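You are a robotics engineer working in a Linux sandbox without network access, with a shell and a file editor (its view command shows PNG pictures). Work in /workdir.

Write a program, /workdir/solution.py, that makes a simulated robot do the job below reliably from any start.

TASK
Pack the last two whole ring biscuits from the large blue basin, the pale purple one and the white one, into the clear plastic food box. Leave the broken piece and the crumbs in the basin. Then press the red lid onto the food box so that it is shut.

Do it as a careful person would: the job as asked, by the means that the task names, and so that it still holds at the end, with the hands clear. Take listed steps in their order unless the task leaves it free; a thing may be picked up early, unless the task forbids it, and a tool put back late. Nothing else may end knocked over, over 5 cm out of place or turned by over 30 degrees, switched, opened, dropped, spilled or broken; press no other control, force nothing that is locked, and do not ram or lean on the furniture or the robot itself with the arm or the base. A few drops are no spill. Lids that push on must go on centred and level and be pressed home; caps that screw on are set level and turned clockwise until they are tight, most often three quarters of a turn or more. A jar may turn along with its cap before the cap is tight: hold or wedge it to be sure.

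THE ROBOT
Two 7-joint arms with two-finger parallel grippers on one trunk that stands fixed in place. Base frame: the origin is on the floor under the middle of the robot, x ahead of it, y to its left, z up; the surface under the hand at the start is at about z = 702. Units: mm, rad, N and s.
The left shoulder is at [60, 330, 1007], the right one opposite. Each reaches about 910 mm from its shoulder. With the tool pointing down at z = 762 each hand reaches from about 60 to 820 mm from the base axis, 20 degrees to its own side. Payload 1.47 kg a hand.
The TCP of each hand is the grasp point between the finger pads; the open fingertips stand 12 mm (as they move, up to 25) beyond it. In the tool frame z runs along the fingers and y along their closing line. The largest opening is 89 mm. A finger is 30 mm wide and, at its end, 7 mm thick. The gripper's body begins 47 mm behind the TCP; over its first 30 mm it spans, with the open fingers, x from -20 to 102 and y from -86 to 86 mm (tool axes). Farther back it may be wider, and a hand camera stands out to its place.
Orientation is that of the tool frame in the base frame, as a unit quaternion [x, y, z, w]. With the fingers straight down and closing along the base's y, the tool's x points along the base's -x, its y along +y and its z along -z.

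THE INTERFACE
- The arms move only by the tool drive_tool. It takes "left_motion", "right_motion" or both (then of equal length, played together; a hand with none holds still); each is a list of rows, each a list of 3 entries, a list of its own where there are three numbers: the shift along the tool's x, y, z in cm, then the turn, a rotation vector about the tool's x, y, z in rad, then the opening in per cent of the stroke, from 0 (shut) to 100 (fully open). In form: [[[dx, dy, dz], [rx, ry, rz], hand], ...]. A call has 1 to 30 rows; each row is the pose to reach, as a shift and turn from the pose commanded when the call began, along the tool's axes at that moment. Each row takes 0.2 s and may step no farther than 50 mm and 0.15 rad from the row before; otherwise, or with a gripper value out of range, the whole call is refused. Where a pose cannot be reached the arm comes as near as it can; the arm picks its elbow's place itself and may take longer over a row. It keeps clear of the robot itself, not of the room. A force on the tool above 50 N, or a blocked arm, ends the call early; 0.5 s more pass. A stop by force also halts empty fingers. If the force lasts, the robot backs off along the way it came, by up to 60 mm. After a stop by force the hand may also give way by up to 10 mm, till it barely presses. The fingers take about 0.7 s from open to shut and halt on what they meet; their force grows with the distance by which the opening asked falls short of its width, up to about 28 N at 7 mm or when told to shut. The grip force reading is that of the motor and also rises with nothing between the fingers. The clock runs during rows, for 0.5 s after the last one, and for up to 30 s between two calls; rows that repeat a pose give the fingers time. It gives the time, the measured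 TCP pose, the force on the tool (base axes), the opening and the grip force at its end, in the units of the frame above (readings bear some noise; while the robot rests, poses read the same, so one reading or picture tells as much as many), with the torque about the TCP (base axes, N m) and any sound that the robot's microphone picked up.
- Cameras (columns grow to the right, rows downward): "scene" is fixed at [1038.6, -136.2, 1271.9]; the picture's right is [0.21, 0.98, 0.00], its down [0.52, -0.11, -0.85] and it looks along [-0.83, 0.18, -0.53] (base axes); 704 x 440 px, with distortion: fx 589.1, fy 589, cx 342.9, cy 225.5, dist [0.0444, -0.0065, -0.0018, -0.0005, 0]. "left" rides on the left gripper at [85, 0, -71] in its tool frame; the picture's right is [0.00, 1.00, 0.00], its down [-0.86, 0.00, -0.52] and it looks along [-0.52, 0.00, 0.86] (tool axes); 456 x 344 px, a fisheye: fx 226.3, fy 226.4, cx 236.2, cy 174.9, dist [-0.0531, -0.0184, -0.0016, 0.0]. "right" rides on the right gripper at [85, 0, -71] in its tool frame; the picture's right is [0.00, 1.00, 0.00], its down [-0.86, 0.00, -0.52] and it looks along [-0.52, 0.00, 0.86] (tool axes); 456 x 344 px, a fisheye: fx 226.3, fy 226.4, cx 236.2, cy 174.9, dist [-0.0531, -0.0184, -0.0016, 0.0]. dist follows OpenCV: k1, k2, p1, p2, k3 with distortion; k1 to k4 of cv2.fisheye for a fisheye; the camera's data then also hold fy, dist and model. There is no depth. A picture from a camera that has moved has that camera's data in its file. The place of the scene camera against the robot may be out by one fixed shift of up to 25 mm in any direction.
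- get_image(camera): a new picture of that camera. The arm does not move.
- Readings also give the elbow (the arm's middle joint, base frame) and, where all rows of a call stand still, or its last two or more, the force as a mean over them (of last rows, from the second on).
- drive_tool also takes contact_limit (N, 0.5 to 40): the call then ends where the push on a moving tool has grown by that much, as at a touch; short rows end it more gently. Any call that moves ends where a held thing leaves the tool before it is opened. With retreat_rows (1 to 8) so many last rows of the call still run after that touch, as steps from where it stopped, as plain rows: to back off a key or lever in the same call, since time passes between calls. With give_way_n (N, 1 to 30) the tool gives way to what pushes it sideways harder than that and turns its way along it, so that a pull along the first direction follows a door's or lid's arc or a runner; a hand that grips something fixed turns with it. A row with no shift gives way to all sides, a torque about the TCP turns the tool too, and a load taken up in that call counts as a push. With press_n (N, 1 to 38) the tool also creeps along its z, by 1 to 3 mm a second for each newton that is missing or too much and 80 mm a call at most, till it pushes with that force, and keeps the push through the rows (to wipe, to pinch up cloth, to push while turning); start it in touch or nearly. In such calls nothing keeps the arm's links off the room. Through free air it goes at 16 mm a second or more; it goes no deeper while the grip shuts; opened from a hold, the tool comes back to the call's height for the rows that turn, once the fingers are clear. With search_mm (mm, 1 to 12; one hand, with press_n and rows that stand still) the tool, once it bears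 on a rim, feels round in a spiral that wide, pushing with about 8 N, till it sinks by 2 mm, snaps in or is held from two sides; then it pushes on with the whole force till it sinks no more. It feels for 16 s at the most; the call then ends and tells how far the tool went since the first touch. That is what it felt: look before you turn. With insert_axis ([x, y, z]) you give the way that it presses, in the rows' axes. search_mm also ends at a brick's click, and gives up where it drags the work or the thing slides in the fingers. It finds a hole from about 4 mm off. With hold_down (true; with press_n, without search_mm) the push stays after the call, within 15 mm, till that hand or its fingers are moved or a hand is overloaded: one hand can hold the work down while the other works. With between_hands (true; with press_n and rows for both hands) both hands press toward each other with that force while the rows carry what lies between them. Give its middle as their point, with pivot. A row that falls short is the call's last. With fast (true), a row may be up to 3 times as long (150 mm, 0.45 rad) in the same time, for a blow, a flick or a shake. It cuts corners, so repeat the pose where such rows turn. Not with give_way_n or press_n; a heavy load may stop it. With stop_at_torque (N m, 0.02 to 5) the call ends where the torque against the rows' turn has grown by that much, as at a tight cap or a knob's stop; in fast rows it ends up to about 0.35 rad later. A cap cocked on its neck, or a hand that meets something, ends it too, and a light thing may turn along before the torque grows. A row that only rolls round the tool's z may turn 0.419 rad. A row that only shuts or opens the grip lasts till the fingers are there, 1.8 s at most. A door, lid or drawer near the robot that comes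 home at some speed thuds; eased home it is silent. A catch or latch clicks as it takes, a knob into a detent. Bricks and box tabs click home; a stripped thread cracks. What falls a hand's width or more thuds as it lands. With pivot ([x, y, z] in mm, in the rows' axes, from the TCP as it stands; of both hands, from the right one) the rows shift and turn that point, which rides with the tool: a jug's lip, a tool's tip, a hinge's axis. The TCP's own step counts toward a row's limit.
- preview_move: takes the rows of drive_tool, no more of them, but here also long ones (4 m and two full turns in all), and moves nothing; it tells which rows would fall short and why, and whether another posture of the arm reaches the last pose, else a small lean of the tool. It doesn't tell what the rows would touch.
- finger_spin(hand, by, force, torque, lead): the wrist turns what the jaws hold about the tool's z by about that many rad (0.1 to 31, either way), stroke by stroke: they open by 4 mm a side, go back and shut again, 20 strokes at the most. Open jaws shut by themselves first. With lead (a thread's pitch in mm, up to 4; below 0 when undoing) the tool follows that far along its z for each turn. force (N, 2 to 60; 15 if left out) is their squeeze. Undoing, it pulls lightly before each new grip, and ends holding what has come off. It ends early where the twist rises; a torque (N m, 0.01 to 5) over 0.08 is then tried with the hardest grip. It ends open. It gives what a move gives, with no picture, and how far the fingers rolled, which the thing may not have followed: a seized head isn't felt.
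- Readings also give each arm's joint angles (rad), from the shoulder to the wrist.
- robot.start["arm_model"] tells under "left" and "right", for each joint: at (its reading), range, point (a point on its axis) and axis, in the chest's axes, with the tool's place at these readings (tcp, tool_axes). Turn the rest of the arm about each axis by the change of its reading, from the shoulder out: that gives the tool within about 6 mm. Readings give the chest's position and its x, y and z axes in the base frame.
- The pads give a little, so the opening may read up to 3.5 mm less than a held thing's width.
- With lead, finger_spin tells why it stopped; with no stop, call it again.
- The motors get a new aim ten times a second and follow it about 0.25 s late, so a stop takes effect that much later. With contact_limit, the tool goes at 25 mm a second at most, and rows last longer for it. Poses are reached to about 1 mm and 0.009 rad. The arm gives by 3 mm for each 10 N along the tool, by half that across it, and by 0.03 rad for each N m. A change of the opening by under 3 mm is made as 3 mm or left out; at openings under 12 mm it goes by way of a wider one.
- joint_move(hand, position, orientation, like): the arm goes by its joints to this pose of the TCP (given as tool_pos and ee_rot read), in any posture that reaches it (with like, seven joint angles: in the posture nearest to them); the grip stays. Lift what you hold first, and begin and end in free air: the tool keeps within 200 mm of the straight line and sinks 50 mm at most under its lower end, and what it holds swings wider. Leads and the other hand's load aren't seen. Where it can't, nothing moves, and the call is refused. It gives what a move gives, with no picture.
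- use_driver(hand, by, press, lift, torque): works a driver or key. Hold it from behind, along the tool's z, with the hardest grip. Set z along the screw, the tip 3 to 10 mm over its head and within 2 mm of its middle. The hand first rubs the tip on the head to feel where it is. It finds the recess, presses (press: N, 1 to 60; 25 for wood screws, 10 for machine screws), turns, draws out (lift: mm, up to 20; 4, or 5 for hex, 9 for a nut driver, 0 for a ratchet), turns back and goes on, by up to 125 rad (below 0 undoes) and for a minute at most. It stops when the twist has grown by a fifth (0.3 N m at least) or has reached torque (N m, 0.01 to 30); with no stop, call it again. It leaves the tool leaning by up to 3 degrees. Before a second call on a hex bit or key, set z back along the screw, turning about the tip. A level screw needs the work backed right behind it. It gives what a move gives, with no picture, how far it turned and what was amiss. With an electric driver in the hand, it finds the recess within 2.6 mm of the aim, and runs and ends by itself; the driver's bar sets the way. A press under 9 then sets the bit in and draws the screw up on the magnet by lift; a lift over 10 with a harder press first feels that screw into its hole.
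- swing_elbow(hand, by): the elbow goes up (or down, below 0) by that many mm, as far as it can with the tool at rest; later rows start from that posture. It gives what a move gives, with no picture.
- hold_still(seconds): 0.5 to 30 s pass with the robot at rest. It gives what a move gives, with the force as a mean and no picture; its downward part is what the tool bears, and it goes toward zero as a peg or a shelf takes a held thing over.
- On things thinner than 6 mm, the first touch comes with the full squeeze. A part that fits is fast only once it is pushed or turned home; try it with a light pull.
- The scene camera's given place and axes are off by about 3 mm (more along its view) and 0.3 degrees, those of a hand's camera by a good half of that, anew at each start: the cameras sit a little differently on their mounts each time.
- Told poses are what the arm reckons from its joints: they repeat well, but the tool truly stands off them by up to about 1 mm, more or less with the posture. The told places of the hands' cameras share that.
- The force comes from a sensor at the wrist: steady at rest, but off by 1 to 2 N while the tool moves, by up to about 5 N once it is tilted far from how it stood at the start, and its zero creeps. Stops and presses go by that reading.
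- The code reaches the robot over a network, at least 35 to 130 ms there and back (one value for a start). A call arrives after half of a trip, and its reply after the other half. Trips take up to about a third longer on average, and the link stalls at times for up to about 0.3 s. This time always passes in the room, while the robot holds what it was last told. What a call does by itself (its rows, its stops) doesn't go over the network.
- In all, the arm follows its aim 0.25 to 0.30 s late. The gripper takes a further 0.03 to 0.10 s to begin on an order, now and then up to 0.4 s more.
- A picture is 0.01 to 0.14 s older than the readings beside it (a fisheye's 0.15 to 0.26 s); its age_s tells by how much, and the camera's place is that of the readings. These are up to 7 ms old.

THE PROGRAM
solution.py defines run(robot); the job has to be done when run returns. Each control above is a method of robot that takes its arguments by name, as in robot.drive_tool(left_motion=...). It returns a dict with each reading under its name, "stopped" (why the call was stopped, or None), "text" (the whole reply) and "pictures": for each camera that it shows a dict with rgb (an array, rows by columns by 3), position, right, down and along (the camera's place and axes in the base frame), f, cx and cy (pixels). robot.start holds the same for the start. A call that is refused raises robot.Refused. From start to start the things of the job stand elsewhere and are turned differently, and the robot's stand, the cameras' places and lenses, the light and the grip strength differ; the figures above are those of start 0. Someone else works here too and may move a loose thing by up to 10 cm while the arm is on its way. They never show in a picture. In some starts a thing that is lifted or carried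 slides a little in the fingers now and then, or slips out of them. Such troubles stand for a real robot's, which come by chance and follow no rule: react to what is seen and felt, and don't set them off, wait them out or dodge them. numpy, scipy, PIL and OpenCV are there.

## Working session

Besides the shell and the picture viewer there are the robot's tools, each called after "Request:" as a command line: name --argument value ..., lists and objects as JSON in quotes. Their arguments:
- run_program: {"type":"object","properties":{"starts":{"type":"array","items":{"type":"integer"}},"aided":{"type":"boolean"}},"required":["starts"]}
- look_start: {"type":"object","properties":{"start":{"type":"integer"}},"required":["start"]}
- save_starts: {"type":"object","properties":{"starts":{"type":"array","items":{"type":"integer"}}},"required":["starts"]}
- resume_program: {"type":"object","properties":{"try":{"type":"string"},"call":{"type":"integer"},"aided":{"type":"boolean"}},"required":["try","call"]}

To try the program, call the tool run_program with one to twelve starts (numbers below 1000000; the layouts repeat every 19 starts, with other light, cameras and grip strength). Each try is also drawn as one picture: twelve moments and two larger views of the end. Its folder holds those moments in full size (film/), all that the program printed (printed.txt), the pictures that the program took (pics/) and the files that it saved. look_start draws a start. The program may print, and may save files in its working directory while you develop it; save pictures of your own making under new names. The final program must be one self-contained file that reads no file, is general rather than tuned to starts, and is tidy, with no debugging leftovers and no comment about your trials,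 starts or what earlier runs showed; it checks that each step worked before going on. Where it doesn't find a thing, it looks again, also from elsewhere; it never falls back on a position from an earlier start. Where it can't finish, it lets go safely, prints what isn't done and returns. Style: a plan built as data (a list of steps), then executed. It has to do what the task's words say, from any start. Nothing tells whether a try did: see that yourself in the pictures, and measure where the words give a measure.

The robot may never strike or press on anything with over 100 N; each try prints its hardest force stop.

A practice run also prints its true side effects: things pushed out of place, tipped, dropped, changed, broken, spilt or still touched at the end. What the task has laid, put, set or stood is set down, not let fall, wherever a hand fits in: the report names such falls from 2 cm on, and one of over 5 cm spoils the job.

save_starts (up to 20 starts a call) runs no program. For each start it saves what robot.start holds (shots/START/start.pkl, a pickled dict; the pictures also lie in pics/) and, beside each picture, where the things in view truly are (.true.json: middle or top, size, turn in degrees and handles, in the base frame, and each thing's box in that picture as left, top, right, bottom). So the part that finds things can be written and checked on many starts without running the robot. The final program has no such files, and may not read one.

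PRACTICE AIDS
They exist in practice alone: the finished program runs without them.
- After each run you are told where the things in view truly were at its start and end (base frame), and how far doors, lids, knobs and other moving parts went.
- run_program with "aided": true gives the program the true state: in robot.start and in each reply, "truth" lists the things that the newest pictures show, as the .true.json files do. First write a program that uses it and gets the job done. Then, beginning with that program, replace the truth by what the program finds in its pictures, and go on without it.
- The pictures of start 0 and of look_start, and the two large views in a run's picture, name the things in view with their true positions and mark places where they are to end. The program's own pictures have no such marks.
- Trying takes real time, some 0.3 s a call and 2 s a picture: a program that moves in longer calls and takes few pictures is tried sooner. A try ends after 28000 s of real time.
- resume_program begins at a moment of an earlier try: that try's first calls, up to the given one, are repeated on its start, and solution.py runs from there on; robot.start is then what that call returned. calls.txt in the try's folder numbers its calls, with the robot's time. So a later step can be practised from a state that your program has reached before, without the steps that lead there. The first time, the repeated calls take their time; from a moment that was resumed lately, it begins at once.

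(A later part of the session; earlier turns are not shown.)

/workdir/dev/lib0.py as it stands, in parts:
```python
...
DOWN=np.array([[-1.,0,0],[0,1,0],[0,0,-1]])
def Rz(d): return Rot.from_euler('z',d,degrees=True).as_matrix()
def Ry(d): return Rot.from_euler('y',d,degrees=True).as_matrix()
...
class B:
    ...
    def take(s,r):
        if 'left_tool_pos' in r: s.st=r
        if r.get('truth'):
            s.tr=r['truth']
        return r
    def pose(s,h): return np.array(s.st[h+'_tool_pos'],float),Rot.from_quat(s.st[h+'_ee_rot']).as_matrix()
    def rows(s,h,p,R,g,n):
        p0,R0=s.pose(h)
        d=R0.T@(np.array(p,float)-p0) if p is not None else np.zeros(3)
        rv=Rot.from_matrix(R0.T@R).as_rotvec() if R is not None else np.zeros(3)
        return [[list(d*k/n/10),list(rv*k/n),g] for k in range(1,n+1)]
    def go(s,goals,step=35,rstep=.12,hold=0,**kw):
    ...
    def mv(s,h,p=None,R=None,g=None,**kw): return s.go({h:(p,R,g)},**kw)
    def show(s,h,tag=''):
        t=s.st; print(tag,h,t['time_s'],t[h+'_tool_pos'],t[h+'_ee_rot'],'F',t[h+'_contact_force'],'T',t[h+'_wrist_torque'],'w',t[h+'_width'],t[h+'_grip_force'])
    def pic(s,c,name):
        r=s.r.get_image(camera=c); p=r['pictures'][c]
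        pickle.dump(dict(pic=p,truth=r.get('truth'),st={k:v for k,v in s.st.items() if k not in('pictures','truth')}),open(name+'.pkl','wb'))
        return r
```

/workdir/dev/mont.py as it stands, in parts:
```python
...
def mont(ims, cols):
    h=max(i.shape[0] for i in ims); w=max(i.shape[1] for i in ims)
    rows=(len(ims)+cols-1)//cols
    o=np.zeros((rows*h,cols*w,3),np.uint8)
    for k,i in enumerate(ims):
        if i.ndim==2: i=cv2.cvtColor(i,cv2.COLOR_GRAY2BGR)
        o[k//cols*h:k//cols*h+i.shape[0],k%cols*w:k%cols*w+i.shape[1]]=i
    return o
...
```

Request:
run_program --starts '[0]' --aided true

```text
start 0: the program ran to its end; ended at 43 s after 29 calls; force stops 0; side effects: none; picture: runs/002_start0/film.png
truly, at the start (base frame, mm): ring biscuit middle [595.0, 160.0, 712.0], turned -90.0 degrees; food box middle [458.0, -56.0, 732.0], turned -17.0 degrees; ring biscuit middle [535.0, 150.0, 711.0], turned -90.0 degrees; large serving basin middle [550.0, 160.0, 743.0], turned -90.0 degrees; icing crumb middle [486.0, 209.0, 708.0], turned -92.0 degrees; icing crumb middle [481.0, 199.0, 707.0], turned -92.0 degrees; broken biscuit middle [498.0, 192.0, 709.0], turned -92.0 degrees; icing crumb middle [502.0, 210.0, 708.0], turned -93.0 degrees; icing crumb middle [495.0, 165.0, 707.0], turned -92.0 degrees; lid middle [550.0, -230.0, 720.0], turned -90.0 degrees; taped biscuit carton middle [856.0, 161.0, 822.0], turned -88.0 degrees
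truly, at the end (base frame, mm): ring biscuit middle [595.0, 160.0, 712.0], turned -90.0 degrees; food box middle [458.0, -56.0, 732.0], turned -17.0 degrees; ring biscuit middle [535.0, 150.0, 711.0], turned -90.0 degrees; large serving basin middle [550.0, 160.0, 743.0], turned -90.0 degrees; icing crumb middle [495.0, 165.0, 707.0], turned -92.0 degrees; broken biscuit middle [498.0, 192.0, 709.0], turned -92.0 degrees; icing crumb middle [502.0, 210.0, 708.0], turned -93.0 degrees; icing crumb middle [480.0, 188.0, 707.0], turned -92.0 degrees; icing crumb middle [486.0, 209.0, 708.0], turned -92.0 degrees; icing crumb middle [481.0, 199.0, 707.0], turned -92.0 degrees; lid middle [550.0, -230.0, 720.0], turned -90.0 degrees; taped biscuit carton middle [856.0, 161.0, 822.0], turned -88.0 degrees; crumpled film bag middle [783.0, 467.0, 710.0], its own corners [[742.0, 413.0, 710.0], [811.0, 406.0, 711.0], [823.0, 516.0, 709.0], [753.0, 523.0, 709.0]], 100% lying open
0.0]
chest position: [-0.0, -0.0, 1006.9]
chest axes: [[1.0, -0.0001, 0.0], [0.0001, 1.0, 0.0], [0.0, 0.0, 1.0]] dict_keys(['stopped', 'text', 'time_s', 'left_tool_pos', 'left_ee_rot', 'left_contact_force', 'left_wrist_torque', 'left_width', 'left_grip_force', 'left_joint angles', 'left_elbow', 'right_tool_pos', 'right_ee_rot', 'right_contact_force', 'right_wrist_torque', 'right_width', 'right_grip_force', 'right_joint angles', 'right_elbow', "left joints allow a turn about the tool's z of", "right joints allow a turn about the tool's z of", 'chest position', 'chest axes', 'truth', 'pictures']) dict_keys([])
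taken dict_keys(['stopped', 'text', 'taken', 'truth', 'pictures'])
 right 7.4 [465.5, -230.3, 728.6] [0.001, 0.976, -0.003, 0.216] F [0.4, -0.7, -0.2] T [0.08, 0.04, 0.04] w 88.8 0.0
STOP stopped in row 24 (right hand): the force on the tool changed by as much as was asked; the commanded pose now lies on the row's line, as far along as the tool got
100 right 20.0 [420.2, -229.9, 714.3] [-0.001, 1.0, 0.0, -0.001] F [0.0, -0.2, 0.2] T [0.02, 0.01, 0.0] w 88.8 0.0
STOP stopped in row 14 (right hand): the force on the tool changed by as much as was asked; the commanded pose now lies on the row's line, as far along as the tool got
70 right 24.9 [420.6, -230.0, 722.8] [0.001, 1.0, 0.0, 0.001] F [-0.1, -0.2, 0.4] T [0.04, -0.03, -0.01] w 62.1 0.1
STOP stopped in row 12 (right hand): the force on the tool changed by as much as was asked; the commanded pose now lies on the row's line, as far along as the tool got
50 right 29.3 [419.8, -229.8, 725.9] [0.002, 1.0, 0.0, 0.001] F [0.4, -0.2, 0.5] T [0.05, 0.04, -0.01] w 44.0 0.0
STOP stopped in row 10 (right hand): the force on the tool changed by as much as was asked; the commanded pose now lies on the row's line, as far along as the tool got
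38 right 33.3 [419.2, -230.0, 726.8] [-0.003, 1.0, 0.0, 0.001] F [-0.1, 0.2, -0.1] T [-0.02, -0.01, -0.01] w 34.0 0.0
STOP stopped in row 10 (right hand): the force on the tool changed by as much as was asked; the commanded pose now lies on the row's line, as far along as the tool got
15 right 37.1 [420.9, -230.2, 727.3] [0.001, 1.0, 0.001, -0.002] F [0.0, -0.1, 0.8] T [0.01, 0.02, 0.0] w 12.7 0.1
STOP stopped in row 11 (right hand): the force on the tool changed by as much as was asked; the commanded pose now lies on the row's line, as far along as the tool got
0 right 41.4 [419.7, -229.8, 726.6] [0.001, 1.0, 0.0, 0.001] F [-0.1, -0.2, 0.1] T [0.02, -0.01, -0.01] w 0.0 23.1
```

```bash
cd /workdir; ls runs/002_start0 runs/002_start0/pics; grep -n "allow" runs/002_start0/printed.txt | cut -c1-200 | head -3; cat > dev/v.py <<'E'
import sys,pickle,cv2,os
sys.path.insert(0,'/workdir')
from dev.mont import mont
sc=float(sys.argv[1]); cols=int(sys.argv[2]); ims=[]
for f in sys.argv[3:]:
    im=pickle.load(open(f,'rb'))['pic']['rgb'][:,:,::-1].copy() if f.endswith('pkl') else cv2.imread(f)
    k=sc*456/im.shape[1]
    im=cv2.resize(im,None,fx=k,fy=k,interpolation=cv2.INTER_CUBIC if k>1 else cv2.INTER_AREA)
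    cv2.putText(im,os.path.basename(f)[:-4],(3,14),0,.5,(0,255,255),1); ims.append(im)
cv2.imwrite('/workdir/dev/a.jpg',mont(ims,cols),[1,92])
E
cd runs/002_start0; python3 ../../dev/v.py 1.4 3 $(find . -name '*.pkl'|sort)
```

```text
runs/002_start0:
basin_top.pkl
basin_top2.pkl
basin_top3.pkl
box_top.pkl
calls.txt
film
film.png
lid_side.pkl
lid_top.pkl
lid_top2.pkl
pics
printed.txt
sc1.pkl
shut.pkl
solution.py

runs/002_start0/pics:
000_left.json
000_left.png
000_right.json
000_right.png
000_scene.json
000_scene.png
002_right.json
002_right.png
003_left.json
003_left.png
005_right.json
005_right.png
006_left.json
006_left.png
009_left.json
009_left.png
011_right.json
011_right.png
012_scene.json
012_scene.png
015_right.json
015_right.png
035_right.json
035_right.png
19:left joints allow a turn about the tool's z of: [0.873, -5.76]
20:right joints allow a turn about the tool's z of: [6.283, 0.0]
22:chest axes: [[1.0, -0.0001, 0.0], [0.0001, 1.0, 0.0], [0.0, 0.0, 1.0]] dict_keys(['stopped', 'text', 'time_s', 'left_tool_pos', 'left_ee_rot', 'left_contact_force', 'left_wrist_torque', 'left_width
```

View /workdir/dev/a.jpg

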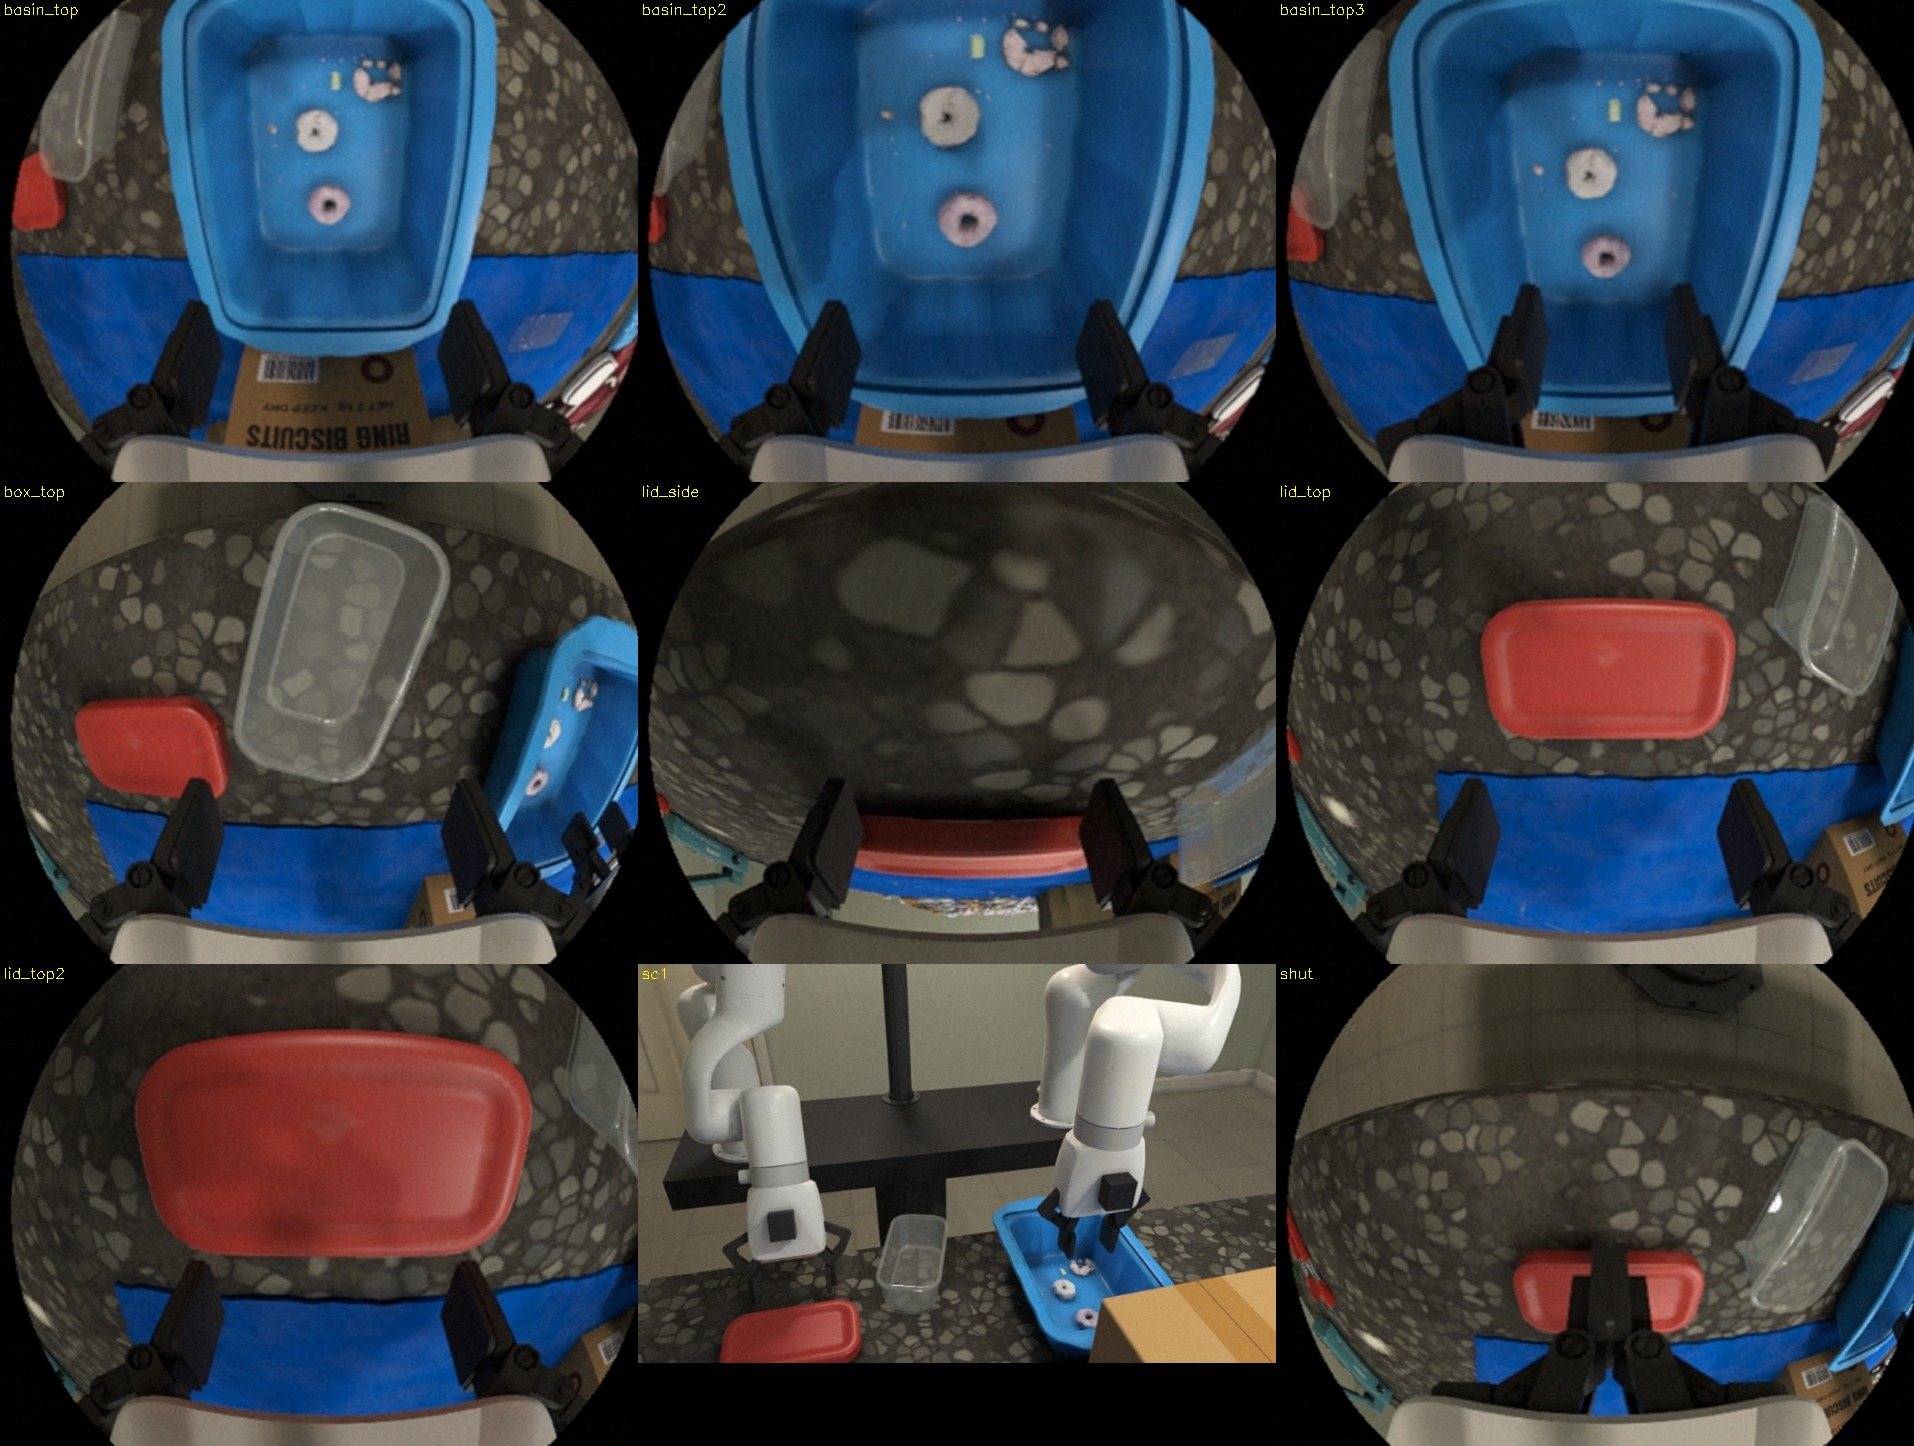

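```bash
cd /workdir; cat dev/lib0.py > solution.py; cat >> solution.py <<'E'
def lid(b):
    r=b.r.get_image(camera='scene')
    print([{k:v for k,v in t.items() if k!='box'} for t in r['truth'] if t['name']=='lid'])
def run(robot):
    b=B(robot)
    R=Rz(-90)@DOWN
    b.go({'right':([450,-230,850],R,100)})
    b.mv('right',[450,-230,750],R,100)
    # far finger spans tcp+44.4 .. tcp+51.4
    for x in (497,501,505,508,511,514,517,520,524,530,545):
        b.mv('right',[x-44.4,-230,746],R,100,hold=1)
        r=b.take(b.r.drive_tool(right_motion=b.rows('right',[x-44.4,-230,726],R,100,25),contact_limit=2))
        p=r['right_tool_pos']; print('inner face x',round(p[0]+44.4,1),'tip z',round(p[2]-12.3,1),r['right_contact_force'],bool(r['stopped']))
        b.mv('right',[x-44.4,-230,746],R,100)
    lid(b)
    b.mv('right',[500,-230,770],R,100)
    b.mv('right',[508,-230,770],R,45,hold=3)
    b.mv('right',[508,-230,740],R,45,step=1.1,contact_limit=2); b.show('right')
    b.mv('right',None,None,0,hold=5); b.show('right'); lid(b); b.pic('right','g0')
    b.mv('right',[508,-230,820],R,0,step=6); b.show('right'); lid(b); b.pic('right','g1'); b.pic('scene','g2')
E
```

```text
(no output)
```

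Request:
run_program --starts '[12]' --aided true

```text
start 12: the program ran to its end; ended at 95 s after 46 calls; force stops 0; side effects: none; picture: runs/003_start12/film.png
truly, at the start (base frame, mm): ring biscuit middle [595.0, 160.0, 712.0], turned -90.0 degrees; food box middle [507.0, -25.0, 732.0], turned 169.0 degrees; ring biscuit middle [535.0, 150.0, 711.0], turned -90.0 degrees; large serving basin middle [550.0, 160.0, 743.0], turned -90.0 degrees; icing crumb middle [495.0, 165.0, 707.0], turned -92.0 degrees; broken biscuit middle [498.0, 192.0, 709.0], turned -92.0 degrees; icing crumb middle [486.0, 209.0, 708.0], turned -92.0 degrees; lid middle [550.0, -230.0, 720.0], turned -90.0 degrees
truly, at the end (base frame, mm): ring biscuit middle [595.0, 160.0, 712.0], turned -90.0 degrees; food box middle [507.0, -25.0, 732.0], turned 169.0 degrees; ring biscuit middle [535.0, 150.0, 711.0], turned -90.0 degrees; lid middle [591.0, -229.0, 720.0], turned -89.0 degrees; large serving basin middle [550.0, 160.0, 743.0], turned -90.0 degrees; icing crumb middle [495.0, 165.0, 707.0], turned -92.0 degrees; broken biscuit middle [498.0, 192.0, 709.0], turned -92.0 degrees; icing crumb middle [486.0, 209.0, 708.0], turned -92.0 degrees
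inner face x 496.8 tip z 717.2 [-0.5, 0.1, 0.6] True
inner face x 500.9 tip z 713.4 [-0.2, 0.0, 0.5] False
inner face x 505.2 tip z 713.5 [0.2, -0.1, 0.3] False
inner face x 508.7 tip z 720.8 [0.2, -0.1, 0.3] True
inner face x 511.1 tip z 720.5 [-0.2, 0.0, 0.8] True
inner face x 513.9 tip z 713.5 [-0.2, 0.3, 0.5] False
inner face x 516.7 tip z 719.4 [0.1, 0.4, -0.2] True
inner face x 519.9 tip z 713.6 [-0.4, 0.0, 0.4] False
inner face x 524.2 tip z 713.3 [0.0, 0.0, 0.2] False
inner face x 529.8 tip z 720.2 [0.0, 0.1, 0.1] True
inner face x 545.7 tip z 728.6 [-0.1, -0.1, 0.5] True
[{'name': 'lid', 'centre': [591.0, -229.0, 720.0], 'size': [170.0, 98.0, 17.0], 'yaw': -89.0, 'tilt': 0, 'foot_top_z': [712.0, 729.0]}]
 right 88.6 [507.7, -229.8, 740.0] [0.707, 0.707, 0.001, -0.001] F [0.2, 0.0, -0.1] T [-0.01, 0.01, 0.01] w 40.5 0.1
 right 90.8 [507.8, -229.7, 740.0] [0.707, 0.707, 0.001, 0.0] F [-0.1, 0.0, -0.1] T [0.0, -0.02, 0.01] w 0.0 15.1
[{'name': 'lid', 'centre': [591.0, -229.0, 720.0], 'size': [170.0, 98.0, 17.0], 'yaw': -89.0, 'tilt': 0, 'foot_top_z': [712.0, 729.0]}]
 right 94.5 [507.5, -230.1, 820.4] [0.707, 0.707, 0.001, 0.0] F [-0.1, 0.0, 0.0] T [0.0, -0.03, 0.0] w 0.0 14.5
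[{'name': 'lid', 'centre': [591.0, -229.0, 720.0], 'size': [170.0, 98.0, 17.0], 'yaw': -89.0, 'tilt': 0, 'foot_top_z': [712.0, 729.0]}]
```

View /workdir/runs/003_start12/film.png

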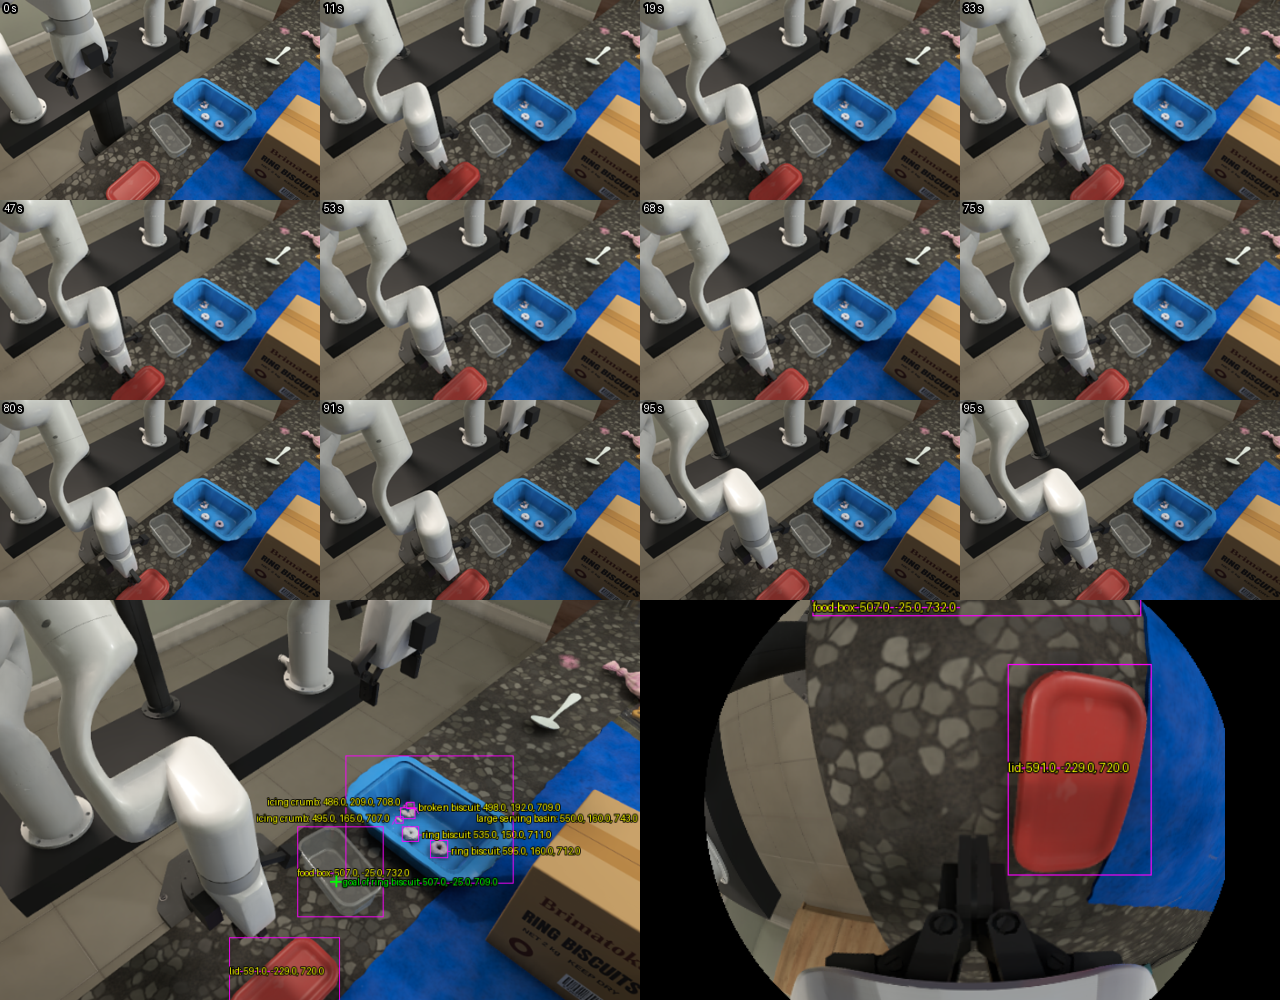

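```bash
cd /workdir; cat dev/lib0.py > solution.py; cat >> solution.py <<'E'
def lid(b):
    r=b.r.get_image(camera='right')
    L=[{k:v for k,v in t.items() if k!='box'} for t in r['truth'] if t['name']=='lid']
    print(L); return L
def run(robot):
    b=B(robot)
    R=Rz(-90)@DOWN
    b.go({'right':([550,-180,850],R,0)})
    # shut fingers span tcp-7 .. tcp+7
    for x,y in ((0,0),(0,40),(0,55),(0,62),(0,66),(0,70),(-15,0),(-22,0),(-26,0),(-29,0),(-32,0),(-35,0),(-38,0),(-41,0),(-44,0),(-47,0)):
        b.mv('right',[550+x,-180+y,758],R,0,hold=1)
        r=b.take(b.r.drive_tool(right_motion=b.rows('right',[550+x,-180+y,741],R,0,25),contact_limit=2))
        p=r['right_tool_pos']; print('off',round(p[0]-550,1),round(p[1]+180,1),'tip z',round(p[2]-24.7,1),r['right_contact_force'],bool(r['stopped']))
        if x==-47:
            b.pic('scene','tip0'); b.pic('right','tip1'); lid(b)
        b.mv('right',[550+x,-180+y,758],R,0)
    lid(b)
    b.mv('right',[550,-180,800],DOWN,0)
    b.mv('right',[607,-180,760],DOWN,0)
    b.mv('right',[607,-180,735],DOWN,0,step=1,contact_limit=2); b.show('right'); lid(b)
    b.pic('right','tip2');b.pic('scene','tip3')
E
```

```text
(no output)
```

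Request:
run_program --starts '[7]' --aided true

```text
start 7: the program ran to its end; ended at 94 s after 59 calls; force stops 0; side effects: food box/cap is still touched; picture: runs/004_start7/film.png
truly, at the start (base frame, mm): ring biscuit middle [595.0, 210.0, 712.0], turned -90.0 degrees; food box middle [484.0, 23.0, 732.0], turned -8.0 degrees; ring biscuit middle [535.0, 200.0, 711.0], turned -90.0 degrees; large serving basin middle [550.0, 210.0, 743.0], turned -90.0 degrees; icing crumb middle [486.0, 259.0, 708.0], turned -92.0 degrees; lid middle [550.0, -180.0, 720.0], turned -90.0 degrees; icing crumb middle [502.0, 260.0, 708.0], turned -93.0 degrees; broken biscuit middle [498.0, 242.0, 709.0], turned -92.0 degrees; icing crumb middle [495.0, 215.0, 707.0], turned -92.0 degrees
truly, at the end (base frame, mm): ring biscuit middle [595.0, 210.0, 712.0], turned -90.0 degrees; food box middle [484.0, 23.0, 732.0], turned -8.0 degrees; ring biscuit middle [535.0, 200.0, 711.0], turned -90.0 degrees; lid middle [560.0, -180.0, 721.0], turned -90.0 degrees; large serving basin middle [550.0, 210.0, 743.0], turned -90.0 degrees; icing crumb middle [486.0, 259.0, 708.0], turned -92.0 degrees; icing crumb middle [502.0, 260.0, 708.0], turned -93.0 degrees; broken biscuit middle [498.0, 242.0, 709.0], turned -92.0 degrees; icing crumb middle [495.0, 215.0, 707.0], turned -92.0 degrees
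off 0.0 -0.2 tip z 725.0 [0.1, -0.1, 0.2] True
off 0.1 39.8 tip z 724.7 [0.1, -0.1, 0.2] True
off 0.1 55.2 tip z 724.8 [0.5, 0.1, 0.0] True
off 0.7 61.8 tip z 728.5 [0.2, -0.1, 0.4] True
off 0.5 65.9 tip z 728.6 [0.1, 0.2, 0.4] True
off 0.0 69.9 tip z 728.6 [0.6, -0.1, 0.0] True
off -15.1 0.6 tip z 724.7 [0.2, 0.3, 0.0] True
off -21.3 0.0 tip z 725.0 [0.2, 0.2, 0.3] True
off -25.5 -0.3 tip z 724.8 [0.3, 0.0, 0.1] True
off -29.3 0.4 tip z 724.9 [0.3, 0.2, 0.3] True
off -32.1 0.0 tip z 728.5 [0.4, 0.0, 0.2] True
off -34.9 0.0 tip z 728.4 [0.0, -0.4, 0.3] True
off -37.7 0.2 tip z 728.4 [0.0, 0.1, 0.5] True
off -41.6 -0.2 tip z 728.4 [0.2, -0.4, -0.1] True
off -43.9 -0.2 tip z 728.1 [0.3, 0.1, 0.1] True
off -47.6 0.1 tip z 719.0 [0.3, -0.6, 0.1] True
[{'name': 'lid', 'centre': [551.0, -179.0, 729.0], 'size': [170.0, 98.0, 17.0], 'yaw': -90.0, 'tilt': 23, 'foot_top_z': [702.0, 755.0]}]
[{'name': 'lid', 'centre': [560.0, -179.0, 720.0], 'size': [170.0, 98.0, 17.0], 'yaw': -90.0, 'tilt': 0, 'foot_top_z': [712.0, 729.0]}]
STOP stopped in row 9 (right hand): the force on the tool changed by as much as was asked; the commanded pose now lies on the row's line, as far along as the tool got
 right 93.5 [607.7, -180.2, 753.0] [-0.001, 1.0, -0.001, 0.002] F [0.0, -0.6, 0.5] T [0.06, 0.01, 0.01] w 0.0 17.7
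[{'name': 'lid', 'centre': [560.0, -180.0, 721.0], 'size': [170.0, 98.0, 17.0], 'yaw': -90.0, 'tilt': 1, 'foot_top_z': [712.0, 730.0]}]
```

```bash
cd /workdir/runs/004_start7; python3 -c "
import pickle,cv2,sys
sys.path.insert(0,'/workdir')
from dev.mont import mont
a=pickle.load(open('tip0.pkl','rb'))['pic']['rgb'][250:400,80:300,::-1]
b=pickle.load(open('tip1.pkl','rb'))['pic']['rgb'][:,:,::-1]
cv2.imwrite('/workdir/dev/a.jpg',mont([cv2.resize(a,None,fx=4,fy=4,interpolation=2),cv2.resize(b,None,fx=1.75,fy=1.75,interpolation=2)],2))"
```

```text
(no output)
```

View /workdir/dev/a.jpg

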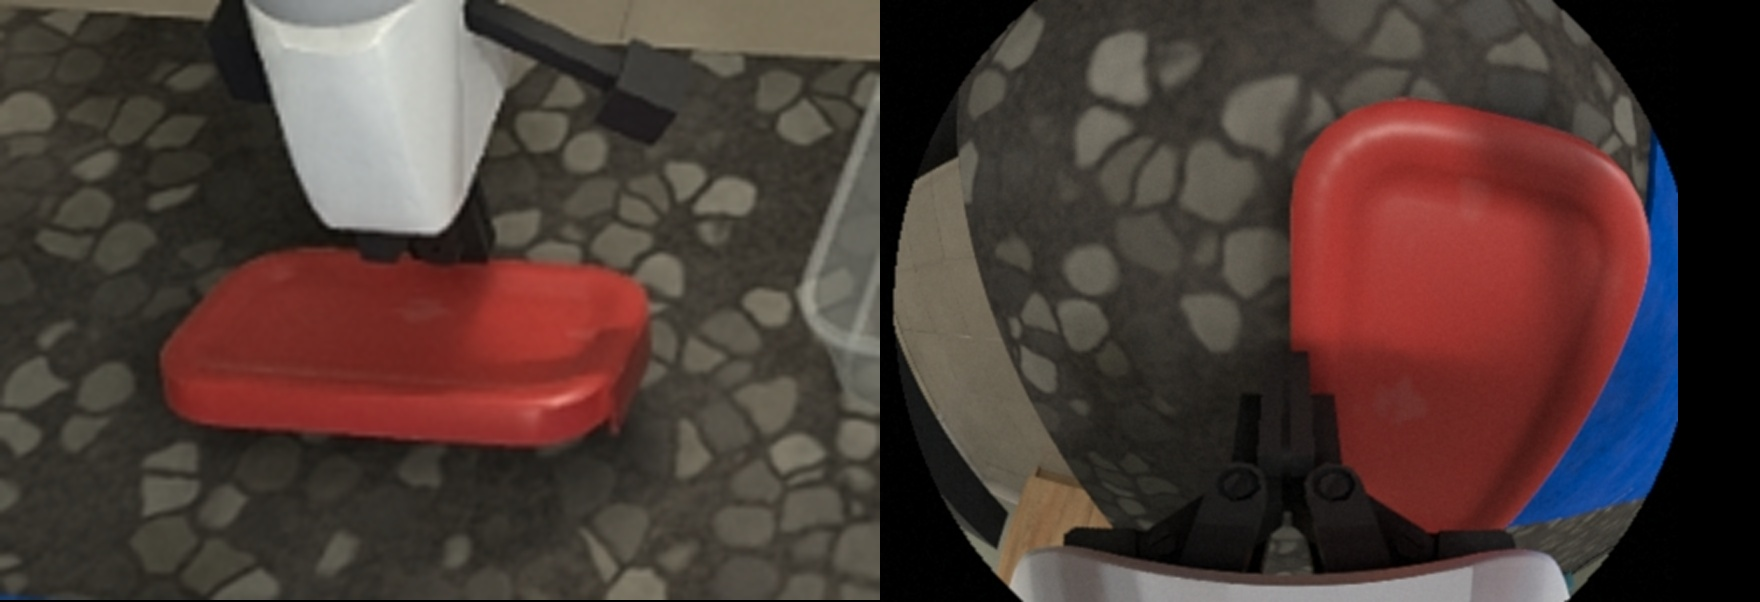

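```bash
cd /workdir; cat dev/lib0.py > solution.py; cat >> solution.py <<'E'
def lid(b):
    r=b.r.get_image(camera='right')
    L=[{k:v for k,v in t.items() if k!='box'} for t in r['truth'] if t['name']=='lid']
    print(L); return L
def run(robot):
    b=B(robot)
    R=Rz(-90)@DOWN
    b.go({'right':([507,-180,850],R,30)})
    b.mv('right',[507,-180,760],R,30,hold=1)
    b.mv('right',[507,-180,744],R,30,step=.7,contact_limit=2); b.show('right')
    b.mv('right',None,None,0,hold=2); b.show('right'); lid(b); b.pic('right','g0')
    b.mv('right',[507,-180,790],R,0,step=4); b.show('right'); lid(b); b.pic('right','g1')
    b.mv('right',[507,-180,920],R,0,step=10); b.show('right'); lid(b); b.pic('scene','g2')
    RL=Rz(90)@Ry(80)@DOWN
    print(RL)
    b.mv('left',[550,60,900],RL,100); b.show('left')
    b.mv('left',[550,-20,820],RL,100,contact_limit=8); b.show('left')
    b.pic('left','g3')
    b.mv('right',[507,-180,990],R,0,step=10); b.show('right'); lid(b); b.pic('left','g4')
    b.mv('right',[550,-110,990],Rz(-180)@DOWN,0,step=10,rstep=.08); b.show('right'); lid(b); b.pic('left','g5')
    b.mv('right',[550,-110,945],Rz(-180)@DOWN,0,step=10,rstep=.08); b.show('right'); lid(b); b.pic('left','g6')
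    b.pic('scene','g7');b.pic('right','g8')
E
```

```text
(no output)
```

Request:
run_program --starts '[7]' --aided true

```text
start 7: the program ran to its end; ended at 36 s after 26 calls; force stops 0; side effects: none; picture: runs/005_start7/film.png
truly, at the start (base frame, mm): ring biscuit middle [595.0, 210.0, 712.0], turned -90.0 degrees; food box middle [484.0, 23.0, 732.0], turned -8.0 degrees; ring biscuit middle [535.0, 200.0, 711.0], turned -90.0 degrees; large serving basin middle [550.0, 210.0, 743.0], turned -90.0 degrees; icing crumb middle [486.0, 259.0, 708.0], turned -92.0 degrees; lid middle [550.0, -180.0, 720.0], turned -90.0 degrees; icing crumb middle [502.0, 260.0, 708.0], turned -93.0 degrees; broken biscuit middle [498.0, 242.0, 709.0], turned -92.0 degrees; icing crumb middle [495.0, 215.0, 707.0], turned -92.0 degrees
truly, at the end (base frame, mm): ring biscuit middle [595.0, 210.0, 712.0], turned -90.0 degrees; food box middle [484.0, 23.0, 732.0], turned -8.0 degrees; ring biscuit middle [535.0, 200.0, 711.0], turned -90.0 degrees; lid middle [550.0, -180.0, 720.0], turned -90.0 degrees; large serving basin middle [550.0, 210.0, 743.0], turned -90.0 degrees; icing crumb middle [495.0, 215.0, 707.0], turned -92.0 degrees; broken biscuit middle [498.0, 242.0, 709.0], turned -92.0 degrees; icing crumb middle [502.0, 260.0, 708.0], turned -93.0 degrees; icing crumb middle [486.0, 259.0, 708.0], turned -92.0 degrees; taped biscuit carton middle [856.0, 211.0, 822.0], turned -88.0 degrees
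STOP stopped in row 17 (right hand): the force on the tool changed by as much as was asked; the commanded pose now lies on the row's line, as far along as the tool got
 right 9.0 [507.6, -179.7, 750.2] [0.707, 0.707, 0.001, 0.001] F [0.1, -0.3, 0.5] T [0.04, 0.01, 0.0] w 26.9 0.0
 right 10.7 [507.6, -179.7, 750.4] [0.707, 0.707, 0.001, 0.001] F [-0.1, -0.4, 0.6] T [0.08, 0.01, 0.0] w 0.0 17.8
[{'name': 'lid', 'centre': [546.0, -180.0, 725.0], 'size': [170.0, 98.0, 17.0], 'yaw': -90.0, 'tilt': 11, 'foot_top_z': [707.0, 743.0]}]
 right 13.5 [507.0, -180.3, 789.7] [0.707, 0.707, 0.001, 0.001] F [0.1, -0.6, -0.5] T [0.1, 0.01, 0.0] w 0.0 18.1
[{'name': 'lid', 'centre': [550.0, -180.0, 720.0], 'size': [170.0, 98.0, 17.0], 'yaw': -90.0, 'tilt': 0, 'foot_top_z': [712.0, 729.0]}]
 right 17.1 [506.8, -180.0, 920.1] [0.707, 0.707, 0.001, 0.001] F [0.3, 0.0, -0.5] T [0.01, 0.04, 0.0] w 0.0 17.7
[{'name': 'lid', 'centre': [550.0, -180.0, 720.0], 'size': [170.0, 98.0, 17.0], 'yaw': -90.0, 'tilt': 0, 'foot_top_z': [712.0, 729.0]}]
[[-3.85576410e-17 -1.00000000e+00 -2.18671248e-16]
 [-1.73648178e-01  2.22044605e-16 -9.84807753e-01]
 [ 9.84807753e-01  0.00000000e+00 -1.73648178e-01]]
 left 21.3 [549.8, 59.7, 900.0] [-0.541, 0.543, -0.452, -0.456] F [-0.1, 1.0, -0.7] T [-0.08, 0.04, -0.04] w 88.8 0.0
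 left 26.5 [550.7, -20.1, 819.6] [0.542, -0.542, 0.455, 0.454] F [0.0, 1.0, -0.3] T [-0.03, 0.04, -0.05] w 88.8 0.1
 right 28.9 [507.3, -179.2, 990.1] [0.707, 0.707, -0.001, -0.001] F [0.4, 0.0, -0.3] T [0.01, 0.07, 0.0] w 0.0 17.9
[{'name': 'lid', 'centre': [550.0, -180.0, 720.0], 'size': [170.0, 98.0, 17.0], 'yaw': -90.0, 'tilt': 0, 'foot_top_z': [712.0, 729.0]}]
 right 33.8 [550.3, -110.4, 989.9] [1.0, 0.002, -0.001, -0.001] F [0.1, -0.4, -0.4] T [0.05, 0.02, 0.0] w 0.0 18.0
[{'name': 'lid', 'centre': [550.0, -180.0, 720.0], 'size': [170.0, 98.0, 17.0], 'yaw': -90.0, 'tilt': 0, 'foot_top_z': [712.0, 729.0]}]
 right 35.6 [549.9, -110.7, 945.4] [1.0, -0.002, -0.001, -0.001] F [-0.4, -0.2, -0.1] T [0.03, -0.06, 0.0] w 0.0 18.6
[{'name': 'lid', 'centre': [550.0, -180.0, 720.0], 'size': [170.0, 98.0, 17.0], 'yaw': -90.0, 'tilt': 0, 'foot_top_z': [712.0, 729.0]}]
```

```bash
cd /workdir/runs/005_start7; python3 ../../dev/v.py 1.3 3 g*.pkl
```

```text
(no output)
```

View /workdir/dev/a.jpg

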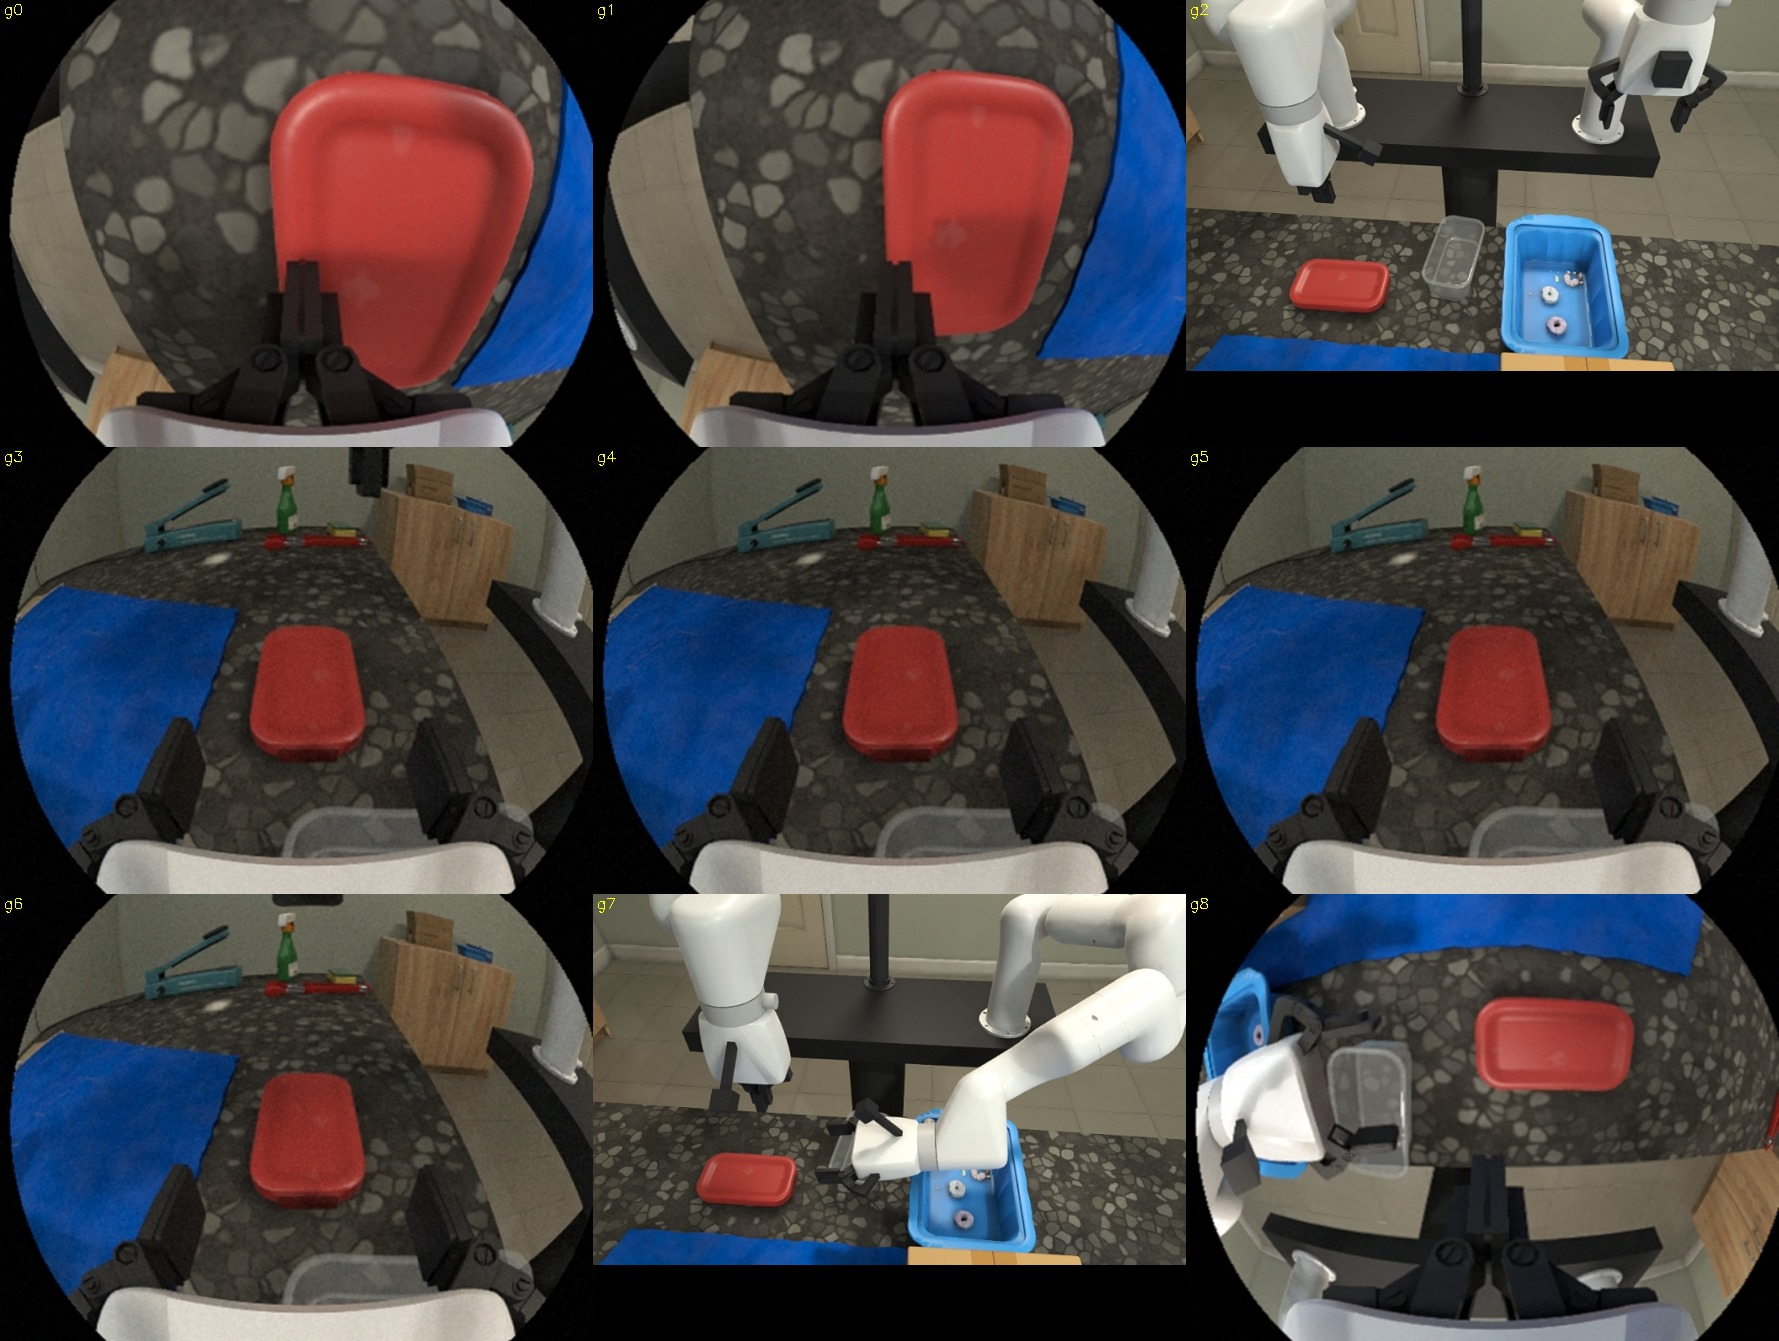

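```bash
cd /workdir; cat dev/lib0.py > solution.py; cat >> solution.py <<'E'
def lid(b,tag=''):
    r=b.r.get_image(camera='right')
    t=[t for t in r['truth'] if t['name']=='lid'][0]
    print('   ',tag,t['centre'],t['yaw'],t['tilt'],t['foot_top_z'],'w',b.st['right_width'],b.st['right_grip_force'],b.st['right_contact_force'],b.st['right_tool_pos']); return t
def run(robot):
    b=B(robot)
    R0=Rz(-90)@DOWN
    b.go({'right':([507,-180,850],R0,30)})
    for th,gg in ((25,0),(15,0),(35,0),(50,0),(0,9),(25,9)):
        print('tilt',th,gg)
        t=lid(b); c=np.array(t['centre']); Y=Rz(t['yaw']+90)
        R=Y@Ry(-th)@R0
        w=27
        # inner tip's inner edge 6 mm inside the rim
        tip=c+Y@np.array([-32,0,0]); tip[2]=725.2
        p=tip-R[:,1]*w/2-R[:,2]*25
        up=np.array([0,0,1.])
        b.mv('right',p+40*up,R,30); b.mv('right',p+8*up,R,30,hold=1)
        b.mv('right',p-4*up,R,30,step=.7,contact_limit=2); lid(b,'touch')
        # shut about the inner tip
        p1=b.pose('right')[0]+up*.5+R[:,1]*(w-14)/2-Y[:,0]*4
        rows=b.rows('right',p1,R,0,3)
        for r,g in zip(rows,(26,22,17.5)): r[2]=g
        b.take(b.r.drive_tool(right_motion=rows)); lid(b,'near')
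        b.mv('right',None,None,gg,hold=2); lid(b,'shut'); b.pic('right',f'h{th}_{gg}a')
        p=b.pose('right')[0]
        b.mv('right',p+50*up,R,gg,step=4); lid(b,'lift'); b.pic('right',f'h{th}_{gg}b')
        b.take(b.r.hold_still(seconds=10)); lid(b,'wait')
        b.mv('right',p+1*up,R,gg,step=4,contact_limit=3); lid(b,'down')
        b.mv('right',None,None,30,hold=2)
        b.mv('right',p+50*up,R,30)
E
```

```text
(no output)
```

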